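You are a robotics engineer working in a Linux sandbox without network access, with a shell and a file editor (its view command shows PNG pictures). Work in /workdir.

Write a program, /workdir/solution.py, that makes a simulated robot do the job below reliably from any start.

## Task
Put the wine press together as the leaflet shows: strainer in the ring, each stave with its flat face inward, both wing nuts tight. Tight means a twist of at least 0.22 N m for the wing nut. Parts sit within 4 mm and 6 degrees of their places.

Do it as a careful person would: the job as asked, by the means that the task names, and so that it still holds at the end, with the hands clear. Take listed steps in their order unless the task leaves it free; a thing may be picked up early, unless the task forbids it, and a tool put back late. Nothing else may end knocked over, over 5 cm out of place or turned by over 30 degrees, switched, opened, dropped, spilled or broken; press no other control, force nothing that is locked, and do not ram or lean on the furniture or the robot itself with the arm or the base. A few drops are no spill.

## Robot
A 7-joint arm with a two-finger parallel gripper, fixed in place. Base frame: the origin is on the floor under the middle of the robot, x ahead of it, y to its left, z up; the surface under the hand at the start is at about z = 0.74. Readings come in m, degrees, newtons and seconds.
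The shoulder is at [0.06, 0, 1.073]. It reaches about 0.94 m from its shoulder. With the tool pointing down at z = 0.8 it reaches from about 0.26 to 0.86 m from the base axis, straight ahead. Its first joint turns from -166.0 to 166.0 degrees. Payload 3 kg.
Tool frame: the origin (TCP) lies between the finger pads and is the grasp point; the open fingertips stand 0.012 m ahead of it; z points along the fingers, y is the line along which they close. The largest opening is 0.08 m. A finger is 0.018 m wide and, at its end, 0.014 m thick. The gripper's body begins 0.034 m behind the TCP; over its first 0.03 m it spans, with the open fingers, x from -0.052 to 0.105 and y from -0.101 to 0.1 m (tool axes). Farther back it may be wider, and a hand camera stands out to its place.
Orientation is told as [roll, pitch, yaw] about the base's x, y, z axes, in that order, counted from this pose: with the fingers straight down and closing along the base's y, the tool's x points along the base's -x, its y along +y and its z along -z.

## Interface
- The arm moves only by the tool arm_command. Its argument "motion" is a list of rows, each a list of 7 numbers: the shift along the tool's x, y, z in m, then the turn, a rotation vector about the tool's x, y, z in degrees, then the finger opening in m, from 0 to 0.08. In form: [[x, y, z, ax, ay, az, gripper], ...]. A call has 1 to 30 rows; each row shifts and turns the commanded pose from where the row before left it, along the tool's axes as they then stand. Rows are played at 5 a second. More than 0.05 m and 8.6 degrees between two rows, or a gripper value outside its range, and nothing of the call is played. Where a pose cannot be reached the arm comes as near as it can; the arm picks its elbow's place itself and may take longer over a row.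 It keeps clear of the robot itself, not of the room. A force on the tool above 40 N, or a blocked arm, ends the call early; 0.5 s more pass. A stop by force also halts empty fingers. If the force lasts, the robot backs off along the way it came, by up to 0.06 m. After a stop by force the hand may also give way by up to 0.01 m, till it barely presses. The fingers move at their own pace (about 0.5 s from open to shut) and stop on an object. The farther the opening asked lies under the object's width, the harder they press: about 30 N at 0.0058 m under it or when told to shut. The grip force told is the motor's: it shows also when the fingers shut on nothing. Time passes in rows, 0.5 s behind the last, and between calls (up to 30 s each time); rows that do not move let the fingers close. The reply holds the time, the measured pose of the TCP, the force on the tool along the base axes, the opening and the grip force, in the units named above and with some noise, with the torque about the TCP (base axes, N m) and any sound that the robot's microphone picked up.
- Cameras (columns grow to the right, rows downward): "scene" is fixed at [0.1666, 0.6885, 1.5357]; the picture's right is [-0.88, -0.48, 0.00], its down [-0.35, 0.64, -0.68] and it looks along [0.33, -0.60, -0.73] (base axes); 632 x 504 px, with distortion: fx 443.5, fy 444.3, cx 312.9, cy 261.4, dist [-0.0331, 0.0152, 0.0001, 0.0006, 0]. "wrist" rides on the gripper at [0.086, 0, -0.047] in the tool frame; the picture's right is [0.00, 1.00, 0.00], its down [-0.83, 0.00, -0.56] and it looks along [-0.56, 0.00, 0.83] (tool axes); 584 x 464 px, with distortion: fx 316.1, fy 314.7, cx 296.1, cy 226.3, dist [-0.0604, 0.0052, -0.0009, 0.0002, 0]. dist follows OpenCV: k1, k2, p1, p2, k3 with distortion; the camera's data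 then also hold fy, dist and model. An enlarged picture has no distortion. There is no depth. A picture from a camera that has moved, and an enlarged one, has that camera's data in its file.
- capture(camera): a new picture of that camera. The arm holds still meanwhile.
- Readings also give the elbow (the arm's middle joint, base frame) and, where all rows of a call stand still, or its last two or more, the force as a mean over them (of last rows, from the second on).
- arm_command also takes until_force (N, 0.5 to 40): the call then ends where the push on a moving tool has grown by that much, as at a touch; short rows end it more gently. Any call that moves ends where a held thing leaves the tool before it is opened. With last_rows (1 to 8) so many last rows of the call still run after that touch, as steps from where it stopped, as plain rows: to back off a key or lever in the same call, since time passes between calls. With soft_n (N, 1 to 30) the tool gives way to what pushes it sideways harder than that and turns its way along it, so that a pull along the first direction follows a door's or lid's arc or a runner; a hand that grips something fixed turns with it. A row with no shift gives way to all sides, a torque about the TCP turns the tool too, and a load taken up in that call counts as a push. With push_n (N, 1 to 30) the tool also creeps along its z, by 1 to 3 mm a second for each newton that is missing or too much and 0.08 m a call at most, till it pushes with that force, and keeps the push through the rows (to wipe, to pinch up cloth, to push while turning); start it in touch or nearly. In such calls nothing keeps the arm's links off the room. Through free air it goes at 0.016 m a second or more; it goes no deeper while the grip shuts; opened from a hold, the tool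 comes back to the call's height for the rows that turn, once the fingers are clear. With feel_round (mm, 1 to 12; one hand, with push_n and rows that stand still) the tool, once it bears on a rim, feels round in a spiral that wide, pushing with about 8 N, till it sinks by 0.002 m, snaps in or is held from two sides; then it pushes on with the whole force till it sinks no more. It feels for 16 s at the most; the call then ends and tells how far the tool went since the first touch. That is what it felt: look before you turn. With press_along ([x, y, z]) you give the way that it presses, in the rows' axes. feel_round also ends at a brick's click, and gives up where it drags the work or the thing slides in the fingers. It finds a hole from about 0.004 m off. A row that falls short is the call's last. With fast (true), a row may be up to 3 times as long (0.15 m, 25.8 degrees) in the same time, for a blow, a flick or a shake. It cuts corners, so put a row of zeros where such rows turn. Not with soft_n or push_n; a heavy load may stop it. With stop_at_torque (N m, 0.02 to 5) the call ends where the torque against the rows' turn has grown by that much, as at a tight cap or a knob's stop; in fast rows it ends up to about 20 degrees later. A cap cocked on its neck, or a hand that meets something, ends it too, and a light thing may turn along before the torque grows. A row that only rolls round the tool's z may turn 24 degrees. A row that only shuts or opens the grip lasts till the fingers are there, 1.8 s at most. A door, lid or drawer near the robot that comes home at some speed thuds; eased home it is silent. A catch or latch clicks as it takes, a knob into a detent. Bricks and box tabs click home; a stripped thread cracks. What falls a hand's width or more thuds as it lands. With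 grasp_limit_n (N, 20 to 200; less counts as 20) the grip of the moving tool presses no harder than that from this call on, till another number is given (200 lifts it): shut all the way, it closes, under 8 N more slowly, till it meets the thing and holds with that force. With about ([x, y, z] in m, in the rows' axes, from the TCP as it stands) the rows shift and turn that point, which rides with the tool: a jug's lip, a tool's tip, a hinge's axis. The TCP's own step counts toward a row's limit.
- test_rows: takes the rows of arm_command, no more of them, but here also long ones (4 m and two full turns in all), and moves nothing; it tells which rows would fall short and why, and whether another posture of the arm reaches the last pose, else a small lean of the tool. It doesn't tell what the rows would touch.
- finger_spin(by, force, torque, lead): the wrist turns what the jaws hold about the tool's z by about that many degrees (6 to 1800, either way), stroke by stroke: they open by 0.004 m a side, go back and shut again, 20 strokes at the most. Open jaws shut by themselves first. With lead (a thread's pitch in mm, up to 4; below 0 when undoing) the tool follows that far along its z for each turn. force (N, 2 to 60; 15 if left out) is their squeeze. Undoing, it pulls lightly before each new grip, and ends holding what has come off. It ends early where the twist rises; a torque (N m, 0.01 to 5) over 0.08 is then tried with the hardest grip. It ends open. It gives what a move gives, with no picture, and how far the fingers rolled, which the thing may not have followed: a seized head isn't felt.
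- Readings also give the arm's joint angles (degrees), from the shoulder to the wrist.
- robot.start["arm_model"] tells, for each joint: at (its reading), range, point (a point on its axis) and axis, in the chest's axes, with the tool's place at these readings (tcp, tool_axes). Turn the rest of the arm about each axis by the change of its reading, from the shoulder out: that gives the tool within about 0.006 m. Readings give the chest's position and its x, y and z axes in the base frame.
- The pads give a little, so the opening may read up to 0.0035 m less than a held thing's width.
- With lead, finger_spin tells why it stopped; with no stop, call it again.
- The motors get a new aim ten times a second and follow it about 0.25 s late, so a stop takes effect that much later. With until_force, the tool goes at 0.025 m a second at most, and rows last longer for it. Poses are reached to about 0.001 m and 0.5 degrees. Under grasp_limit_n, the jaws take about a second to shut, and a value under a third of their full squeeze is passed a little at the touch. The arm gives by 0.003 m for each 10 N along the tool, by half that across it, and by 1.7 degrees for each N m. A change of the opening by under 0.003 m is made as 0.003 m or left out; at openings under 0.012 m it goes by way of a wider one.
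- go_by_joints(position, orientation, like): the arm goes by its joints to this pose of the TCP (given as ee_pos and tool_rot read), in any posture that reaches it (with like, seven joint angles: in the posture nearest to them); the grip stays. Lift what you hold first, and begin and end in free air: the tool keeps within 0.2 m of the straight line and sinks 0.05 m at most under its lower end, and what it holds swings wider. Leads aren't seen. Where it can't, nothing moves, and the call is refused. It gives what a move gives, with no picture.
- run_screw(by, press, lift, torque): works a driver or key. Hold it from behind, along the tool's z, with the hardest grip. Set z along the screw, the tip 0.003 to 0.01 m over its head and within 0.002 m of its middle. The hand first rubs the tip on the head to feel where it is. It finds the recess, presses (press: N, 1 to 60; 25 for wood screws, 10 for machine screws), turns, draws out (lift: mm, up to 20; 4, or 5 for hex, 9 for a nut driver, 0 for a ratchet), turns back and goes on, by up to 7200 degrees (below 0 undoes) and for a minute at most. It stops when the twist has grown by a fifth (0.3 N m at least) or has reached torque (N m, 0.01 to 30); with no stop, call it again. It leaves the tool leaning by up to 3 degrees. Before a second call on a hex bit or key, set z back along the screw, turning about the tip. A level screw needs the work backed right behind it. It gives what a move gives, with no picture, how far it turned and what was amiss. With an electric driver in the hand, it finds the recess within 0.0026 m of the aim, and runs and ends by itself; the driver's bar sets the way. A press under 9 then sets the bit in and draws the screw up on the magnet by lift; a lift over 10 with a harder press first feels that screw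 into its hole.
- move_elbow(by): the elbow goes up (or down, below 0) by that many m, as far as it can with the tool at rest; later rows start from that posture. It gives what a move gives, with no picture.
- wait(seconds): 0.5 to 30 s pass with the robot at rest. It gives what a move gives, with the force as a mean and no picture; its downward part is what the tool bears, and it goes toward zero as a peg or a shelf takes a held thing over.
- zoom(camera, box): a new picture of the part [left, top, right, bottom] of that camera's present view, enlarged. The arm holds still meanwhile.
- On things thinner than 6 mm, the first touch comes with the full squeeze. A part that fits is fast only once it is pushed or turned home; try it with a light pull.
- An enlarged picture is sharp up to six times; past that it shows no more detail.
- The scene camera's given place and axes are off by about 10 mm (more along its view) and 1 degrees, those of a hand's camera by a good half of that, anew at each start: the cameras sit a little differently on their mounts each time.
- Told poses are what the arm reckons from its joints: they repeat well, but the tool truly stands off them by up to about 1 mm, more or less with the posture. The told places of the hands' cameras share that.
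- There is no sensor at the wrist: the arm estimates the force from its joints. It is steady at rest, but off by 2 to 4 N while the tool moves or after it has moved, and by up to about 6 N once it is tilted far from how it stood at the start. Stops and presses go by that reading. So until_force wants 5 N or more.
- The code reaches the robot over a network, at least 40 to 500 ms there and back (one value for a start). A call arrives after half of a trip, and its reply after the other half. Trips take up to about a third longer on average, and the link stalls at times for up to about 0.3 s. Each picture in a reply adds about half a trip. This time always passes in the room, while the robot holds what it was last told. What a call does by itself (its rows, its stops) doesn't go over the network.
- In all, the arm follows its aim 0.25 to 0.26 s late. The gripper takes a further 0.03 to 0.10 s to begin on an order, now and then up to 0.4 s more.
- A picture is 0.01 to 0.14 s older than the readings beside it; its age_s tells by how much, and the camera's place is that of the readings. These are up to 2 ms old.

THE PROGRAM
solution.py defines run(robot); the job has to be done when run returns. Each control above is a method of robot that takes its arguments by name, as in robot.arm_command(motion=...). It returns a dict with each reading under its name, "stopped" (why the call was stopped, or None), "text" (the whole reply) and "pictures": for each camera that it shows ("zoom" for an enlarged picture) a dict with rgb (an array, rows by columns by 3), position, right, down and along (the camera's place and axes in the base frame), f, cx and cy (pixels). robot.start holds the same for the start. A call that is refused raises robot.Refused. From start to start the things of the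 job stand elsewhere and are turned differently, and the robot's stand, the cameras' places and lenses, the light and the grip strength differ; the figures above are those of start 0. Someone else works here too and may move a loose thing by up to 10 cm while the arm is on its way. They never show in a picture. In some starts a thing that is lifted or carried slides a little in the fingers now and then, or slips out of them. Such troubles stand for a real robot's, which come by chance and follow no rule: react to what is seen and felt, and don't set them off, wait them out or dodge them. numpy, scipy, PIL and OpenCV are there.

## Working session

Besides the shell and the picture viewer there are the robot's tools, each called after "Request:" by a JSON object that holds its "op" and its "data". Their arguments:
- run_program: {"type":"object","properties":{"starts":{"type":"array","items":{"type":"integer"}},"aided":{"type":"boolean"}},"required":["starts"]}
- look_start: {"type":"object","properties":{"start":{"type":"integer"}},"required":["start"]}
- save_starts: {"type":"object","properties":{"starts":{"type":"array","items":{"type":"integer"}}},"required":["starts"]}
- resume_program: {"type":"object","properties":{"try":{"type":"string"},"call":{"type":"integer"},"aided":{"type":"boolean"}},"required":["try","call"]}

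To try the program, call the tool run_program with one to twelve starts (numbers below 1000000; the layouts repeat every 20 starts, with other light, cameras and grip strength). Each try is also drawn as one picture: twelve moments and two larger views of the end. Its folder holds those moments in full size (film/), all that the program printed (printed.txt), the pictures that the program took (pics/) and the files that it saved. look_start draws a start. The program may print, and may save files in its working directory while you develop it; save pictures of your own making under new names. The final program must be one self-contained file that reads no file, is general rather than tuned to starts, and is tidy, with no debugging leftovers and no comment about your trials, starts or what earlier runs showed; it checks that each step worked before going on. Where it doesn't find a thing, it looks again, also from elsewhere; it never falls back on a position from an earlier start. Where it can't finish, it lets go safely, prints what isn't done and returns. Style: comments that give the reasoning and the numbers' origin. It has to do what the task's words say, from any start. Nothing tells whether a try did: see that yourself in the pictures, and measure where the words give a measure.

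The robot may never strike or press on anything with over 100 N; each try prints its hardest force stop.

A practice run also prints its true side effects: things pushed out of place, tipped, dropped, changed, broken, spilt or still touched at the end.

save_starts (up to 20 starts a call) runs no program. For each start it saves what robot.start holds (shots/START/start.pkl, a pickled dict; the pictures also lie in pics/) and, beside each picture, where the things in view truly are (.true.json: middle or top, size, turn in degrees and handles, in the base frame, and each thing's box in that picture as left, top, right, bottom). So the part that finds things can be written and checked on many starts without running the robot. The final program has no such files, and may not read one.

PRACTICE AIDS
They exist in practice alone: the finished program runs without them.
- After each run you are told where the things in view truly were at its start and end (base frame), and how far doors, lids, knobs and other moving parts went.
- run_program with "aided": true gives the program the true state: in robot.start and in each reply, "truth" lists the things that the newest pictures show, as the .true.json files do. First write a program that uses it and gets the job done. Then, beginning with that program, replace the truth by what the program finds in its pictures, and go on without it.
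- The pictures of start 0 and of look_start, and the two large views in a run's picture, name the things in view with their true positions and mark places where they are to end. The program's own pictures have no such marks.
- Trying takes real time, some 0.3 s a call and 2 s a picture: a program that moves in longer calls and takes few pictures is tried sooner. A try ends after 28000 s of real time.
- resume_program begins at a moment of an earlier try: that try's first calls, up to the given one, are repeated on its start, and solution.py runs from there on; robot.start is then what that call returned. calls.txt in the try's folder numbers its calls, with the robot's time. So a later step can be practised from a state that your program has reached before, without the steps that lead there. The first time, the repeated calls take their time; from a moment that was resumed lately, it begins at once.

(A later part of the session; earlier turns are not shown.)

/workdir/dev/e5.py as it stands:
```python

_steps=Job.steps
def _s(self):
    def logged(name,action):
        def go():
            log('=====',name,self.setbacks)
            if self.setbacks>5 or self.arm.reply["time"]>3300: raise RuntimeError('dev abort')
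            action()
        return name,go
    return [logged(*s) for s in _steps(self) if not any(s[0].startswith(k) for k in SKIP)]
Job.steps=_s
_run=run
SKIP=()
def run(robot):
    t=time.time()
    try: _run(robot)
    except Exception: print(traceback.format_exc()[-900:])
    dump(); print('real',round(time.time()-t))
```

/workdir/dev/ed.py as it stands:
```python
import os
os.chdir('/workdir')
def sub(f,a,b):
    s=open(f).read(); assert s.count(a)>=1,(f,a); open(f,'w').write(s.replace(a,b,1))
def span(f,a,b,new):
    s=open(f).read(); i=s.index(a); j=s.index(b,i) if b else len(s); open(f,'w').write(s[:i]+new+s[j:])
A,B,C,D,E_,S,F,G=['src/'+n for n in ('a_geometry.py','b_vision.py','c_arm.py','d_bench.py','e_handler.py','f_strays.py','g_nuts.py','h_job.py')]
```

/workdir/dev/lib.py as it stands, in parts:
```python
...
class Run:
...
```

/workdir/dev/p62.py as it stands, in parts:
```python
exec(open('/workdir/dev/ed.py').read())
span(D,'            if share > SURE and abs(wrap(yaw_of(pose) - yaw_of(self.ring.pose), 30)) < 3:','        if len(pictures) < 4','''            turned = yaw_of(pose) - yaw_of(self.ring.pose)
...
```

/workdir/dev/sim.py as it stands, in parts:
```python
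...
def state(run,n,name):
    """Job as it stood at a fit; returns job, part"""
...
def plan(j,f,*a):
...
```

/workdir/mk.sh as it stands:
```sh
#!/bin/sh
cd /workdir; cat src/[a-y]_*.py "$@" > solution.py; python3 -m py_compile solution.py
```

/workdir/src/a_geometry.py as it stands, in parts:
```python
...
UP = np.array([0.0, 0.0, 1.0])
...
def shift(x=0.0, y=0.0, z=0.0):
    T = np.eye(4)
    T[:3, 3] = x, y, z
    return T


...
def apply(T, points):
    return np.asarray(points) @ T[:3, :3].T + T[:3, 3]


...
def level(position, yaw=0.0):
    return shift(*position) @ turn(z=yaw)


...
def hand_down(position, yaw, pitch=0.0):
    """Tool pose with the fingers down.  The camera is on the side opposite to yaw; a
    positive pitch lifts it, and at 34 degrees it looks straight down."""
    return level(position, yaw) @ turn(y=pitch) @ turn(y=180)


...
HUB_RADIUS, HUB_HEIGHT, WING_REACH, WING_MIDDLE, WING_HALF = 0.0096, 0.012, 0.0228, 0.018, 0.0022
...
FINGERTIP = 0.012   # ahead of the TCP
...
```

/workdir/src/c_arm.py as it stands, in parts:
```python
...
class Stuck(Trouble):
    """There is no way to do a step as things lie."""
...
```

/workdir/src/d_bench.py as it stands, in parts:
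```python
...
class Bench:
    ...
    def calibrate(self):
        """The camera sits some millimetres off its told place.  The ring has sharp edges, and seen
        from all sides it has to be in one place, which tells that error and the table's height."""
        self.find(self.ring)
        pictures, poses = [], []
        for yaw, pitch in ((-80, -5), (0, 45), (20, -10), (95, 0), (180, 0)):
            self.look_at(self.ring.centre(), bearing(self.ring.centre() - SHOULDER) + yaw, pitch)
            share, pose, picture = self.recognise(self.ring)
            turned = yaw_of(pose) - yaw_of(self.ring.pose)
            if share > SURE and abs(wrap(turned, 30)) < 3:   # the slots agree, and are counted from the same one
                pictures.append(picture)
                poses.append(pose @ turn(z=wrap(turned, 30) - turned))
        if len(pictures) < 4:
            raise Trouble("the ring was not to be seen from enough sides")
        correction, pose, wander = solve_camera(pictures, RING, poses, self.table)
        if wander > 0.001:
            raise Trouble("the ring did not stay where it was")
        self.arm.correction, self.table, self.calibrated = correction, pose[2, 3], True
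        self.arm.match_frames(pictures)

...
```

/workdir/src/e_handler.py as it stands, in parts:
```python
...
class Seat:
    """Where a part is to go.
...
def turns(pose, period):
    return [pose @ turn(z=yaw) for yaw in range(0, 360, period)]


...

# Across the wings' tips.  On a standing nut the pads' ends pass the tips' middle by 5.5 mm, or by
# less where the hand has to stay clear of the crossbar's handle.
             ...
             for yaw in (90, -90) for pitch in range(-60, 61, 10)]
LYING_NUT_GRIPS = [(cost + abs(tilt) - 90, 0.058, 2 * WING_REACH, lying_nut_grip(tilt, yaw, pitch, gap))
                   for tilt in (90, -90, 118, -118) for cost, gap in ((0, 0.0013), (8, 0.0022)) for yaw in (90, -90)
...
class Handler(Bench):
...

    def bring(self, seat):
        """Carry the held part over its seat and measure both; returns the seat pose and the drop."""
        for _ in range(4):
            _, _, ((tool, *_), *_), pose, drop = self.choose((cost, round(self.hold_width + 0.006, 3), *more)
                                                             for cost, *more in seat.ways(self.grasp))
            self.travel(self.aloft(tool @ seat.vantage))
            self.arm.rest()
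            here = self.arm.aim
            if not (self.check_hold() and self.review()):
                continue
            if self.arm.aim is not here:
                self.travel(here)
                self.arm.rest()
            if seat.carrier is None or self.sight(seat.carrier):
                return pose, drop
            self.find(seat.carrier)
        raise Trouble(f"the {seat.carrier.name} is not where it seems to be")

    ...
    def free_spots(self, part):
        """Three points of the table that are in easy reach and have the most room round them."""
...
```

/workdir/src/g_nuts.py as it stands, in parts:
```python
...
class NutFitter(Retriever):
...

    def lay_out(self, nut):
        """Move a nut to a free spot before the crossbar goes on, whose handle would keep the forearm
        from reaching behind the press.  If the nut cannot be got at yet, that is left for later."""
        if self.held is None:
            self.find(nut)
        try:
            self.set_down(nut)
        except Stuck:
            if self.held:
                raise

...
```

```bash
cd /workdir; cat > dev/p63.py <<'E'
exec(open('/workdir/dev/ed.py').read())
sub(D,'if wander > 0.001:','if wander > 0.002:   # the arm\'s reckoning is good to about half of that')
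span(E_,"# Across the wings' tips. On" if 0 else "# Across the wings' tips.  On a standing","LYING_NUT_GRIPS =",'''# Across the wings' tips.  On a standing nut the pads' ends pass the tips' middle by 9 mm, or by
# less where the hand has to stay clear of the crossbar's handle.
NUT_GRIPS = [(cost, 0.058, 2 * WING_REACH, hand_down([0, 0, WING_MIDDLE], yaw, pitch) @ shift(z=past - FINGERTIP))
             for cost, past in ((0, 0.009), (8, 0.0055), (14, 0.003), (23, 0.001), (33, 0.0))
             for yaw in (90, -90) for pitch in range(-60, 61, 10)]
''')
sub(F,'''    def lay_out(self, nut):''','''    def bring(self, seat):
        way = super().bring(seat)
        if seat.carrier in self.studs and apply(self.grasp, WING_MIDDLE * UP)[2] > FINGERTIP + 0.001:
            raise Stuck("the wing nut has slid to the very ends of the pads")
        return way

    def lay_out(self, nut):''')
E
python3 dev/p63.py; ./mk.sh; grep -h -E "^ *[0-9.]+ tighten" runs/037_*/log.txt | awk '{printf "%.2f ", $NF}'; echo; cat > dev/t55.py <<'E'
from sim import *
import sys
for run in sys.argv[1:]:
    R=Run(run)
    n=[f for f in R.fits if f[1]=='stud'][0][0]
    j,stud=state(run,n,'stud')
    nut=j.nuts[0]; spot=j.free_spots(nut)[0]; 
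    for o in j.nuts: o.pose=None
    nut.pose=level(spot,20)
    for st in j.studs:
        seat=Seat(st, turns(shift(z=-0.003), 15), 0.003, twist=50)
        plan(j,j.choose_grip,nut,NUT_GRIPS,seat); g=j.last[3]; print(run,'grip cost',g[0],flush=True)
E
cd dev; (python3 t55.py 037_start20 037_start24 037_start18 037_start22 037_start23 > /tmp/o1 2>&1 &  python3 t55.py 037_start12 037_start32 037_start38 037_start26 037_start27 >/tmp/o2 2>&1; wait); cat /tmp/o1 /tmp/o2
```

```text
0.50 0.37 0.58 0.43 0.45 0.45 0.36 0.60 0.30 0.21 0.35 0.35 0.55 0.34 0.22 0.26 0.21 0.24 0.17 0.36 0.60 0.32 0.60 0.42 0.43 0.40 0.42 0.52 0.27 0.58 0.52 0.57 0.51 0.27 0.39 0.35 0.54 -0.02 0.38 0.34 0.32 0.64 0.40 0.65 0.37 0.48 0.35 0.59 0.60 
  options 3120 1.7 s cost 0 open 0.058 [[0.51, 83.83, -29.83, 3.22], [0.54, -13.98, 7.25, 29.11]]
037_start20 grip cost 0
  options 3120 2.0 s cost 0 open 0.058 [[0.51, 84.11, 19.89, -2.05], [0.35, 43.39, 13.74, -14.53]]
037_start20 grip cost 0
  options 3120 1.7 s cost 0 open 0.058 [[0.51, 31.91, -15.86, 25.47], [0.47, -34.96, 17.19, 24.59]]
037_start24 grip cost 0
  options 3120 7.8 s cost 33 open 0.058 [[0.51, 32.12, 5.32, -8.47], [0.31, -100.27, -9.84, 1.78]]
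037_start24 grip cost 33
  options 3120 1.4 s cost 0 open 0.058 [[0.54, 28.05, 9.41, -17.65], [0.42, -22.44, -7.63, -18.49]]
037_start18 grip cost 0
  options 3120 1.6 s cost 0 open 0.058 [[0.54, 27.93, -14.05, 26.51], [0.63, -6.61, 3.45, 29.8]]
037_start18 grip cost 0
  options 3120 1.6 s cost 0 open 0.058 [[0.51, 31.91, -15.86, 25.47], [0.41, 51.97, -23.63, 18.48]]
037_start22 grip cost 0
  options 3120 1.6 s cost 0 open 0.058 [[0.51, 31.91, -15.86, 25.47], [0.5, -88.54, 29.99, 0.77]]
037_start22 grip cost 0
  options 3120 1.8 s cost 0 open 0.058 [[0.51, 115.85, -27.0, -13.08], [0.48, -85.11, 29.89, 2.55]]
037_start23 grip cost 0
  options 3120 1.7 s cost 0 open 0.058 [[0.51, 115.85, -27.0, -13.08], [0.49, 69.96, -28.18, 10.28]]
037_start23 grip cost 0
  options 3120 1.7 s cost 0 open 0.058 [[0.51, 83.83, -29.83, 3.22], [0.56, -0.94, 0.49, 30.0]]
037_start12 grip cost 0
  options 3120 3.2 s cost 8 open 0.058 [[0.51, 84.13, 9.95, -1.02], [0.35, 16.51, 2.84, -9.59]]
037_start12 grip cost 8
  options 3120 1.6 s cost 0 open 0.058 [[0.51, 84.11, 19.89, -2.05], [0.56, 134.32, 14.31, 13.97]]
037_start32 grip cost 0
  options 3120 3.3 s cost 8 open 0.058 [[0.51, 84.13, 9.95, -1.02], [0.35, 16.78, 2.89, -9.57]]
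037_start32 grip cost 8
  options 3120 1.5 s cost 0 open 0.058 [[0.57, 28.05, 9.4, -17.65], [0.42, -22.32, -7.6, -18.5]]
037_start38 grip cost 0
  options 3120 1.6 s cost 0 open 0.058 [[0.57, 27.93, -14.05, 26.51], [0.63, -6.53, 3.41, 29.81]]
037_start38 grip cost 0
  options 3120 1.4 s cost 0 open 0.058 [[0.51, 36.07, 11.77, -16.17], [0.42, -16.94, -5.83, -19.13]]
037_start26 grip cost 0
  options 3120 1.7 s cost 0 open 0.058 [[0.51, 35.9, -17.59, 24.3], [0.63, -2.88, 1.51, 29.96]]
037_start26 grip cost 0
  options 3120 1.5 s cost 0 open 0.058 [[0.51, 23.93, -12.17, 27.42], [0.57, 56.56, -25.03, 16.53]]
037_start27 grip cost 0
  options 3120 1.4 s cost 0 open 0.058 [[0.51, 23.93, -12.17, 27.42], [0.5, -86.79, 29.95, 1.68]]
037_start27 grip cost 0
```

```bash
cd /workdir; ./mk.sh dev/dbg.py dev/e5.py; df -h /workdir | tail -1
```

```text
/dev/vda        252G  7.5G   74G  10% /
```

Request:
{"op": "run_program", "data": {"starts": [40,41,42,43,44,45,46,47,48,49,50,51]}}

```text
start 40: the program ran to its end; ended at 1714 s after 1212 calls; force stops 0; side effects: none; picture: runs/038_start40/film.png
truly, at the start (base frame, m): press pan middle [0.504, -0.05, 0.838], turned 21.0 degrees; stave ring middle [0.352, 0.17, 0.75], turned -94.0 degrees; round strainer middle [0.288, -0.254, 0.756], turned 176.0 degrees; oak stave middle [0.46, -0.297, 0.798], turned -162.0 degrees; oak stave middle [0.477, -0.35, 0.798], turned -162.0 degrees; oak stave middle [0.495, -0.403, 0.798], turned -162.0 degrees; oak stave middle [0.512, -0.457, 0.798], turned -162.0 degrees; oak stave middle [0.509, -0.281, 0.798], turned -162.0 degrees; oak stave middle [0.527, -0.334, 0.798], turned -162.0 degrees; oak stave middle [0.544, -0.387, 0.798], turned -162.0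 degrees; oak stave middle [0.561, -0.44, 0.798], turned -162.0 degrees; oak stave middle [0.559, -0.265, 0.798], turned -162.0 degrees; oak stave middle [0.576, -0.318, 0.798], turned -162.0 degrees; oak stave middle [0.593, -0.371, 0.798], turned -162.0 degrees; oak stave middle [0.611, -0.424, 0.798], turned -162.0 degrees; basket hoop middle [0.388, 0.365, 0.749], turned -66.0 degrees
truly, at the end (base frame, m): press pan middle [0.504, -0.05, 0.838], turned 20.0 degrees; stave ring middle [0.5, -0.038, 0.795], turned -130.0 degrees; round strainer middle [0.5, -0.039, 0.801], turned -134.0 degrees; oak stave middle [0.52, -0.093, 0.842], turned -70.0 degrees; oak stave middle [0.462, -0.083, 0.842], turned -130.0 degrees; oak stave middle [0.455, -0.001, 0.842], turned 140.0 degrees; oak stave middle [0.537, 0.007, 0.842], turned 50.0 degrees; oak stave middle [0.49, -0.096, 0.842], turned -100.0 degrees; oak stave middle [0.442, -0.028, 0.842], turned 170.0 degrees; oak stave middle [0.51, 0.019, 0.842], turned 79.0 degrees; oak stave middle [0.557, -0.048, 0.842], turned -10.0 degrees; oak stave middle [0.445, -0.058, 0.842], turned -160.0 degrees; oak stave middle [0.48, 0.017, 0.842], turned 110.0 degrees; oak stave middle [0.555, -0.018, 0.842], turned 20.0 degrees; oak stave middle [0.545, -0.076, 0.842], turned -40.0 degrees; basket hoop middle [0.5, -0.038, 0.887], turned -107.0 degrees
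stave 12: the arm did not get to its aim (stopped in row 8: the held thing left the tool; the commanded pose is now the measured one)
The wine press is assembled.
real 2181

start 41: the program ran to its end; ended at 1600 s after 1143 calls; force stops 0; side effects: none; picture: runs/038_start41/film.png
truly, at the start (base frame, m): press pan middle [0.362, 0.44, 0.838], turned -58.0 degrees; stave ring middle [0.134, 0.536, 0.75], turned 140.0 degrees; round strainer middle [0.42, 0.196, 0.756], turned -21.0 degrees; oak stave middle [0.56, 0.258, 0.798], turned -128.0 degrees; oak stave middle [0.604, 0.223, 0.798], turned -128.0 degrees; oak stave middle [0.648, 0.189, 0.798], turned -128.0 degrees; oak stave middle [0.692, 0.154, 0.798], turned -128.0 degrees; oak stave middle [0.592, 0.299, 0.798], turned -128.0 degrees; oak stave middle [0.636, 0.264, 0.798], turned -128.0 degrees; oak stave middle [0.68, 0.229, 0.798], turned -128.0 degrees; oak stave middle [0.724, 0.195, 0.798], turned -128.0 degrees; oak stave middle [0.624, 0.34, 0.798], turned -128.0 degrees; oak stave middle [0.668, 0.305, 0.798], turned -128.0 degrees; oak stave middle [0.712, 0.27, 0.798], turned -128.0 degrees; oak stave middle [0.756, 0.236, 0.798], turned -128.0 degrees; basket hoop middle [-0.02, 0.651, 0.749], turned -52.0 degrees
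truly, at the end (base frame, m): press pan middle [0.362, 0.44, 0.838], turned -59.0 degrees; stave ring middle [0.373, 0.446, 0.795], turned 62.0 degrees; round strainer middle [0.372, 0.446, 0.801], turned 9.0 degrees; oak stave middle [0.345, 0.395, 0.842], turned -118.0 degrees; oak stave middle [0.323, 0.415, 0.842], turned -148.0 degrees; oak stave middle [0.321, 0.474, 0.842], turned 152.0 degrees; oak stave middle [0.37, 0.504, 0.842], turned 92.0 degrees; oak stave middle [0.314, 0.444, 0.842], turned -178.0 degrees; oak stave middle [0.342, 0.496, 0.842], turned 122.0 degrees; oak stave middle [0.422, 0.477, 0.842], turned 32.0 degrees; oak stave middle [0.424, 0.419, 0.842], turned -28.0 degrees; oak stave middle [0.4, 0.498, 0.842], turned 63.0 degrees; oak stave middle [0.431, 0.448, 0.842], turned 2.0 degrees; oak stave middle [0.404, 0.397, 0.842], turned -58.0 degrees; oak stave middle [0.375, 0.388, 0.842], turned -88.0 degrees; basket hoop middle [0.372, 0.447, 0.887], turned -110.0 degrees
hoop: the hoop is no longer where it was
The wine press is assembled.
real 2134

start 42: the program ran to its end; ended at 1763 s after 1059 calls; force stops 0; side effects: none; picture: runs/038_start42/film.png
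truly, at the start (base frame, m): press pan middle [0.381, 0.29, 0.838], turned -22.0 degrees; stave ring middle [0.163, 0.43, 0.75], turned -129.0 degrees; round strainer middle [0.583, 0.417, 0.756], turned -65.0 degrees; oak stave middle [0.586, 0.225, 0.798], turned -141.0 degrees; oak stave middle [0.621, 0.181, 0.798], turned -141.0 degrees; oak stave middle [0.656, 0.137, 0.798], turned -141.0 degrees; oak stave middle [0.691, 0.094, 0.798], turned -141.0 degrees; oak stave middle [0.626, 0.257, 0.798], turned -141.0 degrees; oak stave middle [0.661, 0.213, 0.798], turned -141.0 degrees; oak stave middle [0.697, 0.17, 0.798], turned -141.0 degrees; oak stave middle [0.732, 0.126, 0.798], turned -141.0 degrees; oak stave middle [0.667, 0.29, 0.798], turned -141.0 degrees; oak stave middle [0.702, 0.246, 0.798], turned -141.0 degrees; oak stave middle [0.737, 0.202, 0.798], turned -141.0 degrees; oak stave middle [0.772, 0.159, 0.798], turned -141.0 degrees; basket hoop middle [0.039, 0.591, 0.749], turned 22.0 degrees
truly, at the end (base frame, m): press pan middle [0.381, 0.29, 0.838], turned -22.0 degrees; stave ring middle [0.386, 0.3, 0.795], turned -169.0 degrees; round strainer middle [0.386, 0.301, 0.801], turned -85.0 degrees; oak stave middle [0.397, 0.243, 0.842], turned -79.0 degrees; oak stave middle [0.367, 0.245, 0.842], turned -110.0 degrees; oak stave middle [0.342, 0.262, 0.842], turned -139.0 degrees; oak stave middle [0.331, 0.319, 0.842], turned 161.0 degrees; oak stave middle [0.329, 0.289, 0.842], turned -170.0 degrees; oak stave middle [0.348, 0.345, 0.842], turned 130.0 degrees; oak stave middle [0.375, 0.358, 0.842], turned 100.0 degrees; oak stave middle [0.43, 0.338, 0.842], turned 41.0 degrees; oak stave middle [0.406, 0.355, 0.842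], turned 71.0 degrees; oak stave middle [0.444, 0.311, 0.842], turned 11.0 degrees; oak stave middle [0.441, 0.281, 0.842], turned -19.0 degrees; oak stave middle [0.424, 0.256, 0.842], turned -49.0 degrees; basket hoop middle [0.385, 0.3, 0.887], turned -26.0 degrees
laying out a wing nut: the wing nut is no longer where it was
The wine press is assembled.
real 2140

start 43: the program ran to its end; ended at 1806 s after 1004 calls; force stops 0; side effects: none; picture: runs/038_start43/film.png
truly, at the start (base frame, m): press pan middle [0.348, 0.367, 0.838], turned -41.0 degrees; stave ring middle [0.142, 0.472, 0.75], turned 125.0 degrees; round strainer middle [0.503, 0.492, 0.756], turned -24.0 degrees; oak stave middle [0.542, 0.245, 0.798], turned -124.0 degrees; oak stave middle [0.589, 0.214, 0.798], turned -124.0 degrees; oak stave middle [0.636, 0.183, 0.798], turned -124.0 degrees; oak stave middle [0.682, 0.152, 0.798], turned -124.0 degrees; oak stave middle [0.571, 0.288, 0.798], turned -124.0 degrees; oak stave middle [0.618, 0.257, 0.798], turned -124.0 degrees; oak stave middle [0.664, 0.226, 0.798], turned -124.0 degrees; oak stave middle [0.711, 0.195, 0.798], turned -124.0 degrees; oak stave middle [0.6, 0.331, 0.798], turned -124.0 degrees; oak stave middle [0.646, 0.301, 0.798], turned -124.0 degrees; oak stave middle [0.693, 0.27, 0.798], turned -124.0 degrees; oak stave middle [0.74, 0.239, 0.798], turned -124.0 degrees; basket hoop middle [-0.017, 0.652, 0.749], turned 17.0 degrees
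truly, at the end (base frame, m): press pan middle [0.349, 0.367, 0.838], turned -41.0 degrees; stave ring middle [0.356, 0.376, 0.795], turned 109.0 degrees; round strainer middle [0.356, 0.376, 0.801], turned -35.0 degrees; oak stave middle [0.375, 0.321, 0.842], turned -71.0 degrees; oak stave middle [0.318, 0.332, 0.842], turned -131.0 degrees; oak stave middle [0.312, 0.414, 0.842], turned 139.0 degrees; oak stave middle [0.345, 0.318, 0.842], turned -100.0 degrees; oak stave middle [0.301, 0.357, 0.842], turned -161.0 degrees; oak stave middle [0.336, 0.431, 0.842], turned 109.0 degrees; oak stave middle [0.394, 0.42, 0.842], turned 49.0 degrees; oak stave middle [0.299, 0.387, 0.842], turned 169.0 degrees; oak stave middle [0.367, 0.433, 0.842], turned 79.0 degrees; oak stave middle [0.411, 0.395, 0.842], turned 19.0 degrees; oak stave middle [0.413, 0.365, 0.842], turned -10.0 degrees; basket hoop middle [0.355, 0.375, 0.887], turned -49.0 degrees; press crossbar middle [0.356, 0.376, 0.943], turned -41.0 degrees
stave 6: the arm did not get to its aim (stopped in row 4: the held thing left the tool; the commanded pose is now the measured one)
hoop: the arm did not get to its aim (stopped in row 11: the held thing left the tool; the commanded pose is now the measured one)
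wing nut 2: the arm did not get to its aim (stopped in row 13: the held thing left the tool; the commanded pose is now the measured one)
wing nut 2: no pose of the hand is both in reach and clear
wing nut 2: no pose of the hand is both in reach and clear
wing nut 2: no pose of the hand is both in reach and clear
wing nut 2: no pose of the hand is both in reach and clear
wing nut 2: no pose of the hand is both in reach and clear
Traceback (most recent call last):
  File "solution.py", line 2295, in run
    try: _run(robot)
         ~~~~^^^^^^^
  File "solution.py", line 2213, in run
    undone = list(itertools.dropwhile(lambda step: job.persist(*step), job.steps()))
  File "solution.py", line 2213, in <lambda>
    undone = list(itertools.dropwhile(lambda step: job.persist(*step), job.steps()))
                                                   ~~~~~~~~~~~^^^^^^^
  File "solution.py", line 2192, in persist
    action()
    ~~~~~~^^
  File "solution.py", line 2286, in go
    if self.setbacks>5 or self.arm.reply["time"]>3300: raise RuntimeError('dev abort')
                                                       ^^^^^^^^^^^^^^^^^^^^^^^^^^^^^^^
RuntimeError: dev abort

real 2027

start 44: the program ran to its end; ended at 1725 s after 1240 calls; force stops 0; side effects: none; picture: runs/038_start44/film.png
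truly, at the start (base frame, m): press pan middle [0.31, 0.283, 0.838], turned 12.0 degrees; stave ring middle [0.133, 0.442, 0.75], turned 139.0 degrees; round strainer middle [0.419, 0.097, 0.756], turned 44.0 degrees; oak stave middle [0.562, 0.234, 0.798], turned -169.0 degrees; oak stave middle [0.573, 0.179, 0.798], turned -169.0 degrees; oak stave middle [0.583, 0.124, 0.798], turned -169.0 degrees; oak stave middle [0.594, 0.069, 0.798], turned -169.0 degrees; oak stave middle [0.614, 0.244, 0.798], turned -169.0 degrees; oak stave middle [0.624, 0.189, 0.798], turned -169.0 degrees; oak stave middle [0.634, 0.134, 0.798], turned -169.0 degrees; oak stave middle [0.645, 0.079, 0.798], turned -169.0 degrees; oak stave middle [0.665, 0.253, 0.798], turned -169.0 degrees; oak stave middle [0.675, 0.198, 0.798], turned -169.0 degrees; oak stave middle [0.685, 0.143, 0.798], turned -169.0 degrees; oak stave middle [0.696, 0.088, 0.798], turned -169.0 degrees; basket hoop middle [-0.068, 0.578, 0.749], turned 69.0 degrees
truly, at the end (base frame, m): press pan middle [0.31, 0.283, 0.838], turned 12.0 degrees; stave ring middle [0.308, 0.294, 0.795], turned 161.0 degrees; round strainer middle [0.308, 0.295, 0.801], turned 56.0 degrees; oak stave middle [0.289, 0.239, 0.842], turned -109.0 degrees; oak stave middle [0.32, 0.237, 0.842], turned -79.0 degrees; oak stave middle [0.364, 0.275, 0.842], turned -19.0 degrees; oak stave middle [0.347, 0.25, 0.842], turned -49.0 degrees; oak stave middle [0.27, 0.339, 0.842], turned 130.0 degrees; oak stave middle [0.253, 0.313, 0.842], turned 160.0 degrees; oak stave middle [0.264, 0.256, 0.842], turned -139.0 degrees; oak stave middle [0.251, 0.283, 0.842], turned -169.0 degrees; oak stave middle [0.366, 0.305, 0.842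], turned 11.0 degrees; oak stave middle [0.353, 0.333, 0.842], turned 41.0 degrees; oak stave middle [0.297, 0.352, 0.842], turned 101.0 degrees; oak stave middle [0.327, 0.35, 0.842], turned 71.0 degrees; basket hoop middle [0.309, 0.294, 0.887], turned 24.0 degrees
hoop: the arm did not get to its aim (stopped in row 4: the held thing left the tool; the commanded pose is now the measured one)
hoop: the hoop is no longer where it was
hoop: the arm did not get to its aim (stopped in row 11: the held thing left the tool; the commanded pose is now the measured one)
hoop: the hoop is no longer where it was
laying out a wing nut: the arm did not get to its aim (stopped in row 6: the held thing left the tool; the commanded pose is now the measured one)
wing nut 2: no pose of the hand is both in reach and clear
wing nut 2: no pose of the hand is both in reach and clear
wing nut 2: no pose of the hand is both in reach and clear
wing nut 2: no pose of the hand is both in reach and clear
wing nut 2: no pose of the hand is both in reach and clear
wing nut 2: no pose of the hand is both in reach and clear
Traceback (most recent call last):
  File "solution.py", line 2295, in run
    try: _run(robot)
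         ~~~~^^^^^^^
  File "solution.py", line 2213, in run
    undone = list(itertools.dropwhile(lambda step: job.persist(*step), job.steps()))
  File "solution.py", line 2213, in <lambda>
    undone = list(itertools.dropwhile(lambda step: job.persist(*step), job.steps()))
                                                   ~~~~~~~~~~~^^^^^^^
  File "solution.py", line 2192, in persist
    action()
    ~~~~~~^^
  File "solution.py", line 2286, in go
    if self.setbacks>5 or self.arm.reply["time"]>3300: raise RuntimeError('dev abort')
                                                       ^^^^^^^^^^^^^^^^^^^^^^^^^^^^^^^
RuntimeError: dev abort

real 2100

start 45: the program ran to its end; ended at 231 s after 129 calls; force stops 0; side effects: none; picture: runs/038_start45/film.png
truly, at the start (base frame, m): press pan middle [0.492, -0.046, 0.838], turned -6.0 degrees; stave ring middle [0.435, 0.163, 0.75], turned -92.0 degrees; round strainer middle [0.449, -0.321, 0.756], turned 180.0 degrees; oak stave middle [0.569, -0.223, 0.798], turned 176.0 degrees; oak stave middle [0.565, -0.279, 0.798], turned 176.0 degrees; oak stave middle [0.561, -0.335, 0.798], turned 176.0 degrees; oak stave middle [0.556, -0.391, 0.798], turned 176.0 degrees; oak stave middle [0.621, -0.227, 0.798], turned 176.0 degrees; oak stave middle [0.617, -0.283, 0.798], turned 176.0 degrees; oak stave middle [0.612, -0.339, 0.798], turned 176.0 degrees; oak stave middle [0.608, -0.395, 0.798], turned 176.0 degrees; oak stave middle [0.673, -0.232, 0.798], turned 176.0 degrees; oak stave middle [0.669, -0.287, 0.798], turned 176.0 degrees; oak stave middle [0.664, -0.343, 0.798], turned 176.0 degrees; oak stave middle [0.66, -0.399, 0.798], turned 176.0 degrees; basket hoop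 middle [0.436, 0.434, 0.749], turned 36.0 degrees
truly, at the end (base frame, m): press pan middle [0.492, -0.046, 0.838], turned -6.0 degrees; stave ring middle [0.494, -0.034, 0.795], turned -101.0 degrees; round strainer middle [0.449, -0.321, 0.756], turned 180.0 degrees; oak stave middle [0.569, -0.223, 0.798], turned 176.0 degrees; oak stave middle [0.565, -0.279, 0.798], turned 176.0 degrees; oak stave middle [0.561, -0.335, 0.798], turned 176.0 degrees; oak stave middle [0.556, -0.391, 0.798], turned 176.0 degrees; oak stave middle [0.621, -0.227, 0.798], turned 176.0 degrees; oak stave middle [0.617, -0.283, 0.798], turned 176.0 degrees; oak stave middle [0.612, -0.339, 0.798], turned 176.0 degrees; oak stave middle [0.608, -0.395, 0.798], turned 176.0 degrees; oak stave middle [0.673, -0.232, 0.798], turned 176.0 degrees; oak stave middle [0.669, -0.287, 0.798], turned 176.0 degrees; basket hoop middle [0.436, 0.434, 0.749], turned 36.0 degrees; press crossbar middle [0.613, 0.277, 0.803], turned -87.0 degrees; wing nut middle [0.414, -0.491, 0.749], turned 24.0 degrees
ring: the ring does not sit in its place
ring: no pose of the hand is both in reach and clear
ring: no pose of the hand is both in reach and clear
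ring: no pose of the hand is both in reach and clear
ring: no pose of the hand is both in reach and clear
ring: no pose of the hand is both in reach and clear
Traceback (most recent call last):
  File "solution.py", line 2295, in run
    try: _run(robot)
         ~~~~^^^^^^^
  File "solution.py", line 2213, in run
    undone = list(itertools.dropwhile(lambda step: job.persist(*step), job.steps()))
  File "solution.py", line 2213, in <lambda>
    undone = list(itertools.dropwhile(lambda step: job.persist(*step), job.steps()))
                                                   ~~~~~~~~~~~^^^^^^^
  File "solution.py", line 2192, in persist
    action()
    ~~~~~~^^
  File "solution.py", line 2286, in go
    if self.setbacks>5 or self.arm.reply["time"]>3300: raise RuntimeError('dev abort')
                                                       ^^^^^^^^^^^^^^^^^^^^^^^^^^^^^^^
RuntimeError: dev abort

real 476

start 46: the program ran to its end; ended at 1723 s after 1251 calls; force stops 0; side effects: none; picture: runs/038_start46/film.png
truly, at the start (base frame, m): press pan middle [0.451, 0.355, 0.838], turned -136.0 degrees; stave ring middle [0.235, 0.505, 0.75], turned 112.0 degrees; round strainer middle [0.848, 0.114, 0.756], turned -29.0 degrees; oak stave middle [0.643, 0.331, 0.798], turned -154.0 degrees; oak stave middle [0.667, 0.281, 0.798], turned -154.0 degrees; oak stave middle [0.691, 0.231, 0.798], turned -154.0 degrees; oak stave middle [0.716, 0.18, 0.798], turned -154.0 degrees; oak stave middle [0.689, 0.354, 0.798], turned -154.0 degrees; oak stave middle [0.714, 0.304, 0.798], turned -154.0 degrees; oak stave middle [0.738, 0.253, 0.798], turned -154.0 degrees; oak stave middle [0.763, 0.203, 0.798], turned -154.0 degrees; oak stave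 middle [0.736, 0.377, 0.798], turned -154.0 degrees; oak stave middle [0.761, 0.326, 0.798], turned -154.0 degrees; oak stave middle [0.785, 0.276, 0.798], turned -154.0 degrees; oak stave middle [0.809, 0.225, 0.798], turned -154.0 degrees; basket hoop middle [0.06, 0.615, 0.749], turned -24.0 degrees
truly, at the end (base frame, m): press pan middle [0.451, 0.354, 0.838], turned -136.0 degrees; stave ring middle [0.46, 0.345, 0.795], turned 44.0 degrees; round strainer middle [0.46, 0.346, 0.801], turned -134.0 degrees; oak stave middle [0.445, 0.289, 0.842], turned -106.0 degrees; oak stave middle [0.404, 0.331, 0.842], turned -166.0 degrees; oak stave middle [0.404, 0.361, 0.842], turned 164.0 degrees; oak stave middle [0.446, 0.402, 0.842], turned 105.0 degrees; oak stave middle [0.42, 0.387, 0.842], turned 135.0 degrees; oak stave middle [0.476, 0.402, 0.842], turned 74.0 degrees; oak stave middle [0.517, 0.33, 0.842], turned -16.0 degrees; oak stave middle [0.517, 0.36, 0.842], turned 15.0 degrees; oak stave middle [0.501, 0.304, 0.842], turned -46.0 degrees; oak stave middle [0.475, 0.289, 0.842], turned -76.0 degrees; basket hoop middle [0.461, 0.345, 0.887], turned -69.0 degrees; press crossbar middle [0.46, 0.346, 0.943], turned 44.0 degrees; wing nut middle [0.535, 0.418, 0.938], turned -68.0 degrees
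strainer: the strainer is no longer where it was
strainer: the arm did not get to its aim (stopped in row 4: the held thing left the tool; the commanded pose is now the measured one)
wing nut 1: the arm did not get to its aim (stopped in row 3: the held thing left the tool; the commanded pose is now the measured one)
wing nut 1: the arm did not get to its aim (stopped in row 4: the held thing left the tool; the commanded pose is now the measured one)
wing nut 2: the arm did not get to its aim (stopped in row 3: the held thing left the tool; the commanded pose is now the measured one)
The wine press is assembled.
real 2243

start 47: the program ran to its end; ended at 1574 s after 1048 calls; force stops 0; side effects: none; picture: runs/038_start47/film.png
truly, at the start (base frame, m): press pan middle [0.365, 0.415, 0.838], turned -55.0 degrees; stave ring middle [0.137, 0.5, 0.75], turned -43.0 degrees; round strainer middle [0.509, 0.088, 0.756], turned -38.0 degrees; oak stave middle [0.51, 0.308, 0.798], turned -134.0 degrees; oak stave middle [0.55, 0.269, 0.798], turned -134.0 degrees; oak stave middle [0.59, 0.23, 0.798], turned -134.0 degrees; oak stave middle [0.63, 0.191, 0.798], turned -134.0 degrees; oak stave middle [0.546, 0.345, 0.798], turned -134.0 degrees; oak stave middle [0.586, 0.306, 0.798], turned -134.0 degrees; oak stave middle [0.626, 0.267, 0.798], turned -134.0 degrees; oak stave middle [0.666, 0.228, 0.798], turned -134.0 degrees; oak stave middle [0.582, 0.383, 0.798], turned -134.0 degrees; oak stave middle [0.622, 0.343, 0.798], turned -134.0 degrees; oak stave middle [0.662, 0.304, 0.798], turned -134.0 degrees; oak stave middle [0.702, 0.265, 0.798], turned -134.0 degrees; basket hoop middle [-0.071, 0.674, 0.749], turned -40.0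 degrees
truly, at the end (base frame, m): press pan middle [0.366, 0.416, 0.838], turned -56.0 degrees; stave ring middle [0.376, 0.423, 0.795], turned -86.0 degrees; round strainer middle [0.375, 0.423, 0.801], turned 25.0 degrees; oak stave middle [0.379, 0.365, 0.842], turned -86.0 degrees; oak stave middle [0.35, 0.371, 0.842], turned -116.0 degrees; oak stave middle [0.327, 0.391, 0.842], turned -147.0 degrees; oak stave middle [0.323, 0.449, 0.842], turned 153.0 degrees; oak stave middle [0.318, 0.42, 0.842], turned -176.0 degrees; oak stave middle [0.343, 0.472, 0.842], turned 123.0 degrees; oak stave middle [0.372, 0.481, 0.842], turned 93.0 degrees; oak stave middle [0.425, 0.455, 0.842], turned 34.0 degrees; oak stave middle [0.402, 0.476, 0.842], turned 64.0 degrees; oak stave middle [0.434, 0.427, 0.842], turned 3.0 degrees; oak stave middle [0.428, 0.397, 0.842], turned -28.0 degrees; oak stave middle [0.408, 0.374, 0.842], turned -56.0 degrees; basket hoop middle [0.376, 0.423, 0.887], turned -96.0 degrees
The wine press is assembled.
real 2033

start 48: the program ran to its end; ended at 1539 s after 1040 calls; force stops 0; side effects: none; picture: runs/038_start48/film.png
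truly, at the start (base frame, m): press pan middle [0.374, 0.428, 0.838], turned 21.0 degrees; stave ring middle [0.144, 0.559, 0.75], turned 50.0 degrees; round strainer middle [0.473, 0.169, 0.756], turned 178.0 degrees; oak stave middle [0.539, 0.279, 0.798], turned -121.0 degrees; oak stave middle [0.587, 0.251, 0.798], turned -121.0 degrees; oak stave middle [0.635, 0.222, 0.798], turned -121.0 degrees; oak stave middle [0.684, 0.194, 0.798], turned -121.0 degrees; oak stave middle [0.566, 0.324, 0.798], turned -121.0 degrees; oak stave middle [0.614, 0.296, 0.798], turned -121.0 degrees; oak stave middle [0.662, 0.267, 0.798], turned -121.0 degrees; oak stave middle [0.71, 0.239, 0.798], turned -121.0 degrees; oak stave middle [0.592, 0.369, 0.798], turned -121.0 degrees; oak stave middle [0.64, 0.34, 0.798], turned -121.0 degrees; oak stave middle [0.688, 0.312, 0.798], turned -121.0 degrees; oak stave middle [0.737, 0.283, 0.798], turned -121.0 degrees; basket hoop middle [-0.038, 0.701, 0.749], turned -11.0 degrees
truly, at the end (base frame, m): press pan middle [0.374, 0.428, 0.838], turned 22.0 degrees; stave ring middle [0.37, 0.438, 0.795], turned 20.0 degrees; round strainer middle [0.37, 0.439, 0.801], turned -161.0 degrees; oak stave middle [0.39, 0.383, 0.842], turned -70.0 degrees; oak stave middle [0.36, 0.381, 0.842], turned -99.0 degrees; oak stave middle [0.315, 0.418, 0.842], turned -160.0 degrees; oak stave middle [0.333, 0.393, 0.842], turned -129.0 degrees; oak stave middle [0.312, 0.448, 0.842], turned 170.0 degrees; oak stave middle [0.379, 0.496, 0.842], turned 80.0 degrees; oak stave middle [0.424, 0.459, 0.842], turned 20.0 degrees; oak stave middle [0.325, 0.476, 0.842], turned 141.0 degrees; oak stave middle [0.407, 0.483, 0.842],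 turned 50.0 degrees; oak stave middle [0.427, 0.428, 0.842], turned -9.0 degrees; oak stave middle [0.415, 0.401, 0.842], turned -39.0 degrees; basket hoop middle [0.37, 0.438, 0.887], turned -47.0 degrees; press crossbar middle [0.369, 0.44, 0.943], turned 21.0 degrees
laying out a wing nut: the arm did not get to its aim (stopped in row 3: the held thing left the tool; the commanded pose is now the measured one)
The wine press is assembled.
real 1966

start 49: the program ran to its end; ended at 1484 s after 1115 calls; force stops 0; side effects: none; picture: runs/038_start49/film.png
truly, at the start (base frame, m): press pan middle [0.565, 0.096, 0.838], turned -93.0 degrees; stave ring middle [0.451, 0.336, 0.75], turned -114.0 degrees; round strainer middle [0.355, -0.248, 0.756], turned -134.0 degrees; oak stave middle [0.563, -0.14, 0.798], turned -143.0 degrees; oak stave middle [0.597, -0.185, 0.798], turned -143.0 degrees; oak stave middle [0.631, -0.23, 0.798], turned -143.0 degrees; oak stave middle [0.664, -0.274, 0.798], turned -143.0 degrees; oak stave middle [0.604, -0.109, 0.798], turned -143.0 degrees; oak stave middle [0.638, -0.154, 0.798], turned -143.0 degrees; oak stave middle [0.672, -0.198, 0.798], turned -143.0 degrees; oak stave middle [0.706, -0.243, 0.798], turned -143.0 degrees; oak stave middle [0.646, -0.078, 0.798], turned -143.0 degrees; oak stave middle [0.68, -0.122, 0.798], turned -143.0 degrees; oak stave middle [0.713, -0.167, 0.798], turned -143.0 degrees; oak stave middle [0.747, -0.211, 0.798], turned -143.0 degrees; basket hoop middle [0.418, 0.58, 0.749], turned 59.0 degrees
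truly, at the end (base frame, m): press pan middle [0.565, 0.096, 0.838], turned -93.0 degrees; stave ring middle [0.576, 0.095, 0.795], turned -153.0 degrees; round strainer middle [0.577, 0.095, 0.801], turned -76.0 degrees; oak stave middle [0.602, 0.042, 0.842], turned -63.0 degrees; oak stave middle [0.544, 0.046, 0.842], turned -123.0 degrees; oak stave middle [0.527, 0.127, 0.842], turned 146.0 degrees; oak stave middle [0.608, 0.144, 0.842], turned 56.0 degrees; oak stave middle [0.572, 0.036, 0.842], turned -94.0 degrees; oak stave middle [0.517, 0.098, 0.842], turned 176.0 degrees; oak stave middle [0.579, 0.153, 0.842], turned 87.0 degrees; oak stave middle [0.634, 0.091, 0.842], turned -3.0 degrees; oak stave middle [0.524, 0.068, 0.842], turned -154.0 degrees; oak stave middle [0.55, 0.147, 0.842], turned 116.0 degrees; oak stave middle [0.628, 0.121, 0.842], turned 27.0 degrees; oak stave middle [0.625, 0.063, 0.842], turned -33.0 degrees; basket hoop middle [0.576, 0.094, 0.887], turned 25.0 degrees
laying out a wing nut: it found no way there; nothing moved
laying out a wing nut: it found no way there; nothing moved
The wine press is assembled.
real 1974

start 50: the program ran to its end; ended at 1407 s after 1047 calls; force stops 0; side effects: none; picture: runs/038_start50/film.png
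truly, at the start (base frame, m): press pan middle [0.352, -0.36, 0.838], turned -47.0 degrees; stave ring middle [0.456, -0.129, 0.75], turned -119.0 degrees; round strainer middle [0.182, -0.461, 0.756], turned 51.0 degrees; oak stave middle [0.233, -0.57, 0.798], turned 140.0 degrees; oak stave middle [0.198, -0.613, 0.798], turned 140.0 degrees; oak stave middle [0.162, -0.656, 0.798], turned 140.0 degrees; oak stave middle [0.126, -0.699, 0.798], turned 140.0 degrees; oak stave middle [0.273, -0.603, 0.798], turned 140.0 degrees; oak stave middle [0.238, -0.646, 0.798], turned 140.0 degrees; oak stave middle [0.202, -0.689, 0.798], turned 140.0 degrees; oak stave middle [0.166, -0.732, 0.798], turned 140.0 degrees; oak stave middle [0.313, -0.636, 0.798], turned 140.0 degrees; oak stave middle [0.278, -0.679, 0.798], turned 140.0 degrees; oak stave middle [0.242, -0.722, 0.798], turned 140.0 degrees; oak stave middle [0.206, -0.765, 0.798], turned 140.0 degrees; basket hoop middle [0.602, 0.033, 0.749], turned -109.0 degrees
truly, at the end (base frame, m): press pan middle [0.352, -0.36, 0.838], turned -47.0 degrees; stave ring middle [0.36, -0.353, 0.795], turned -137.0 degrees; round strainer middle [0.361, -0.354, 0.801], turned 65.0 degrees; oak stave middle [0.399, -0.396, 0.842], turned -47.0 degrees; oak stave middle [0.32, -0.31, 0.842], turned 133.0 degrees; oak stave middle [0.29, -0.357, 0.852], turned -167.0 degrees; oak stave middle [0.347, -0.296, 0.842], turned 103.0 degrees; oak stave middle [0.403, -0.313, 0.842], turned 43.0 degrees; oak stave middle [0.378, -0.297, 0.842], turned 73.0 degrees; oak stave middle [0.417, -0.34, 0.842], turned 12.0 degrees; oak stave middle [0.416, -0.371, 0.842], turned -16.0 degrees; basket hoop middle [0.36,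 -0.353, 0.887], turned -157.0 degrees; press crossbar middle [0.362, -0.353, 0.943], turned 133.0 degrees; wing nut middle [0.432, -0.428, 0.938], turned -94.0 degrees; wing nut middle [0.29, -0.277, 0.938], turned -101.0 degrees
The wine press is assembled.
real 1922

start 51: the program ran to its end; ended at 1339 s after 978 calls; force stops 0; side effects: none; picture: runs/038_start51/film.png
truly, at the start (base frame, m): press pan middle [0.335, 0.39, 0.838], turned 132.0 degrees; stave ring middle [0.085, 0.487, 0.75], turned -53.0 degrees; round strainer middle [0.472, 0.5, 0.756], turned -40.0 degrees; oak stave middle [0.523, 0.258, 0.798], turned -119.0 degrees; oak stave middle [0.572, 0.231, 0.798], turned -119.0 degrees; oak stave middle [0.621, 0.204, 0.798], turned -119.0 degrees; oak stave middle [0.67, 0.177, 0.798], turned -119.0 degrees; oak stave middle [0.548, 0.303, 0.798], turned -119.0 degrees; oak stave middle [0.597, 0.276, 0.798], turned -119.0 degrees; oak stave middle [0.646, 0.249, 0.798], turned -119.0 degrees; oak stave middle [0.695, 0.222, 0.798], turned -119.0 degrees; oak stave middle [0.573, 0.349, 0.798], turned -119.0 degrees; oak stave middle [0.622, 0.322, 0.798], turned -119.0 degrees; oak stave middle [0.671, 0.295, 0.798], turned -119.0 degrees; oak stave middle [0.72, 0.268, 0.798], turned -119.0 degrees; basket hoop middle [-0.059, 0.661, 0.749], turned -144.0 degrees
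truly, at the end (base frame, m): press pan middle [0.335, 0.39, 0.838], turned 132.0 degrees; stave ring middle [0.327, 0.381, 0.795], turned -79.0 degrees; round strainer middle [0.326, 0.382, 0.801], turned -29.0 degrees; oak stave middle [0.365, 0.337, 0.842], turned -49.0 degrees; oak stave middle [0.338, 0.324, 0.842], turned -79.0 degrees; oak stave middle [0.283, 0.343, 0.842], turned -140.0 degrees; oak stave middle [0.289, 0.426, 0.842], turned 131.0 degrees; oak stave middle [0.308, 0.326, 0.842], turned -109.0 degrees; oak stave middle [0.27, 0.37, 0.842], turned -169.0 degrees; oak stave middle [0.316, 0.439, 0.842], turned 101.0 degrees; oak stave middle [0.371, 0.42, 0.842], turned 41.0 degrees; oak stave middle [0.272, 0.401, 0.842], turned 161.0 degrees; oak stave middle [0.346, 0.437, 0.842], turned 71.0 degrees; oak stave middle [0.385, 0.392, 0.842], turned 11.0 degrees; oak stave middle [0.382, 0.362, 0.842], turned -19.0 degrees; basket hoop middle [0.327, 0.382, 0.887], turned 168.0 degrees
The wine press is assembled.
real 1794
```

```bash
cd /workdir; ls; wc -l src/*; cat mk.sh lg.sh at.sh; ls runs | tail -14
```

```text
__pycache__
at.sh
bak
dev
lg.sh
mk.sh
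mont.py
pics
runs
shots
solution.py
src
start0
v
   353 src/a_geometry.py
   260 src/b_vision.py
   238 src/c_arm.py
   495 src/d_bench.py
   381 src/e_handler.py
   140 src/f_strays.py
   200 src/g_nuts.py
   149 src/h_job.py
  2216 total
#!/bin/sh
cd /workdir; cat src/[a-y]_*.py "$@" > solution.py; python3 -m py_compile solution.py
#!/bin/sh
# lg.sh run 'step' : condensed log from a step on
awk -v p="===== $2" 'index($0,p){f=1} f' runs/$1/log.txt | cut -c1-${W:-200} | grep -v -E "fit +pic|fit [0-9]+_wingnut.* 0\.[0-5][0-9]? \[|review .* True|find .*s $|identify .* True|fit [0-9]+_(pan|rack|crossbar|ring).* 0\.[7-9]"
#!/bin/sh
# at.sh run t0 t1 : pictures between two robot times
python3 - "$@" <<'P'
import sys,re,glob
run,t0,t1=sys.argv[1],float(sys.argv[2]),float(sys.argv[3])
for l in open(f'/workdir/runs/{run}/calls.txt'):
    m=re.match(r'\s*(\d+)\D+([\d.]+)',l)
    if m and t0<=float(m[2])<=t1:
        for f in glob.glob(f'/workdir/runs/{run}/pics/{int(m[1]):03d}_*.png'): print(f)
P
037_start32
037_start38
038_start40
038_start41
038_start42
038_start43
038_start44
038_start45
038_start46
038_start47
038_start48
038_start49
038_start50
038_start51
```

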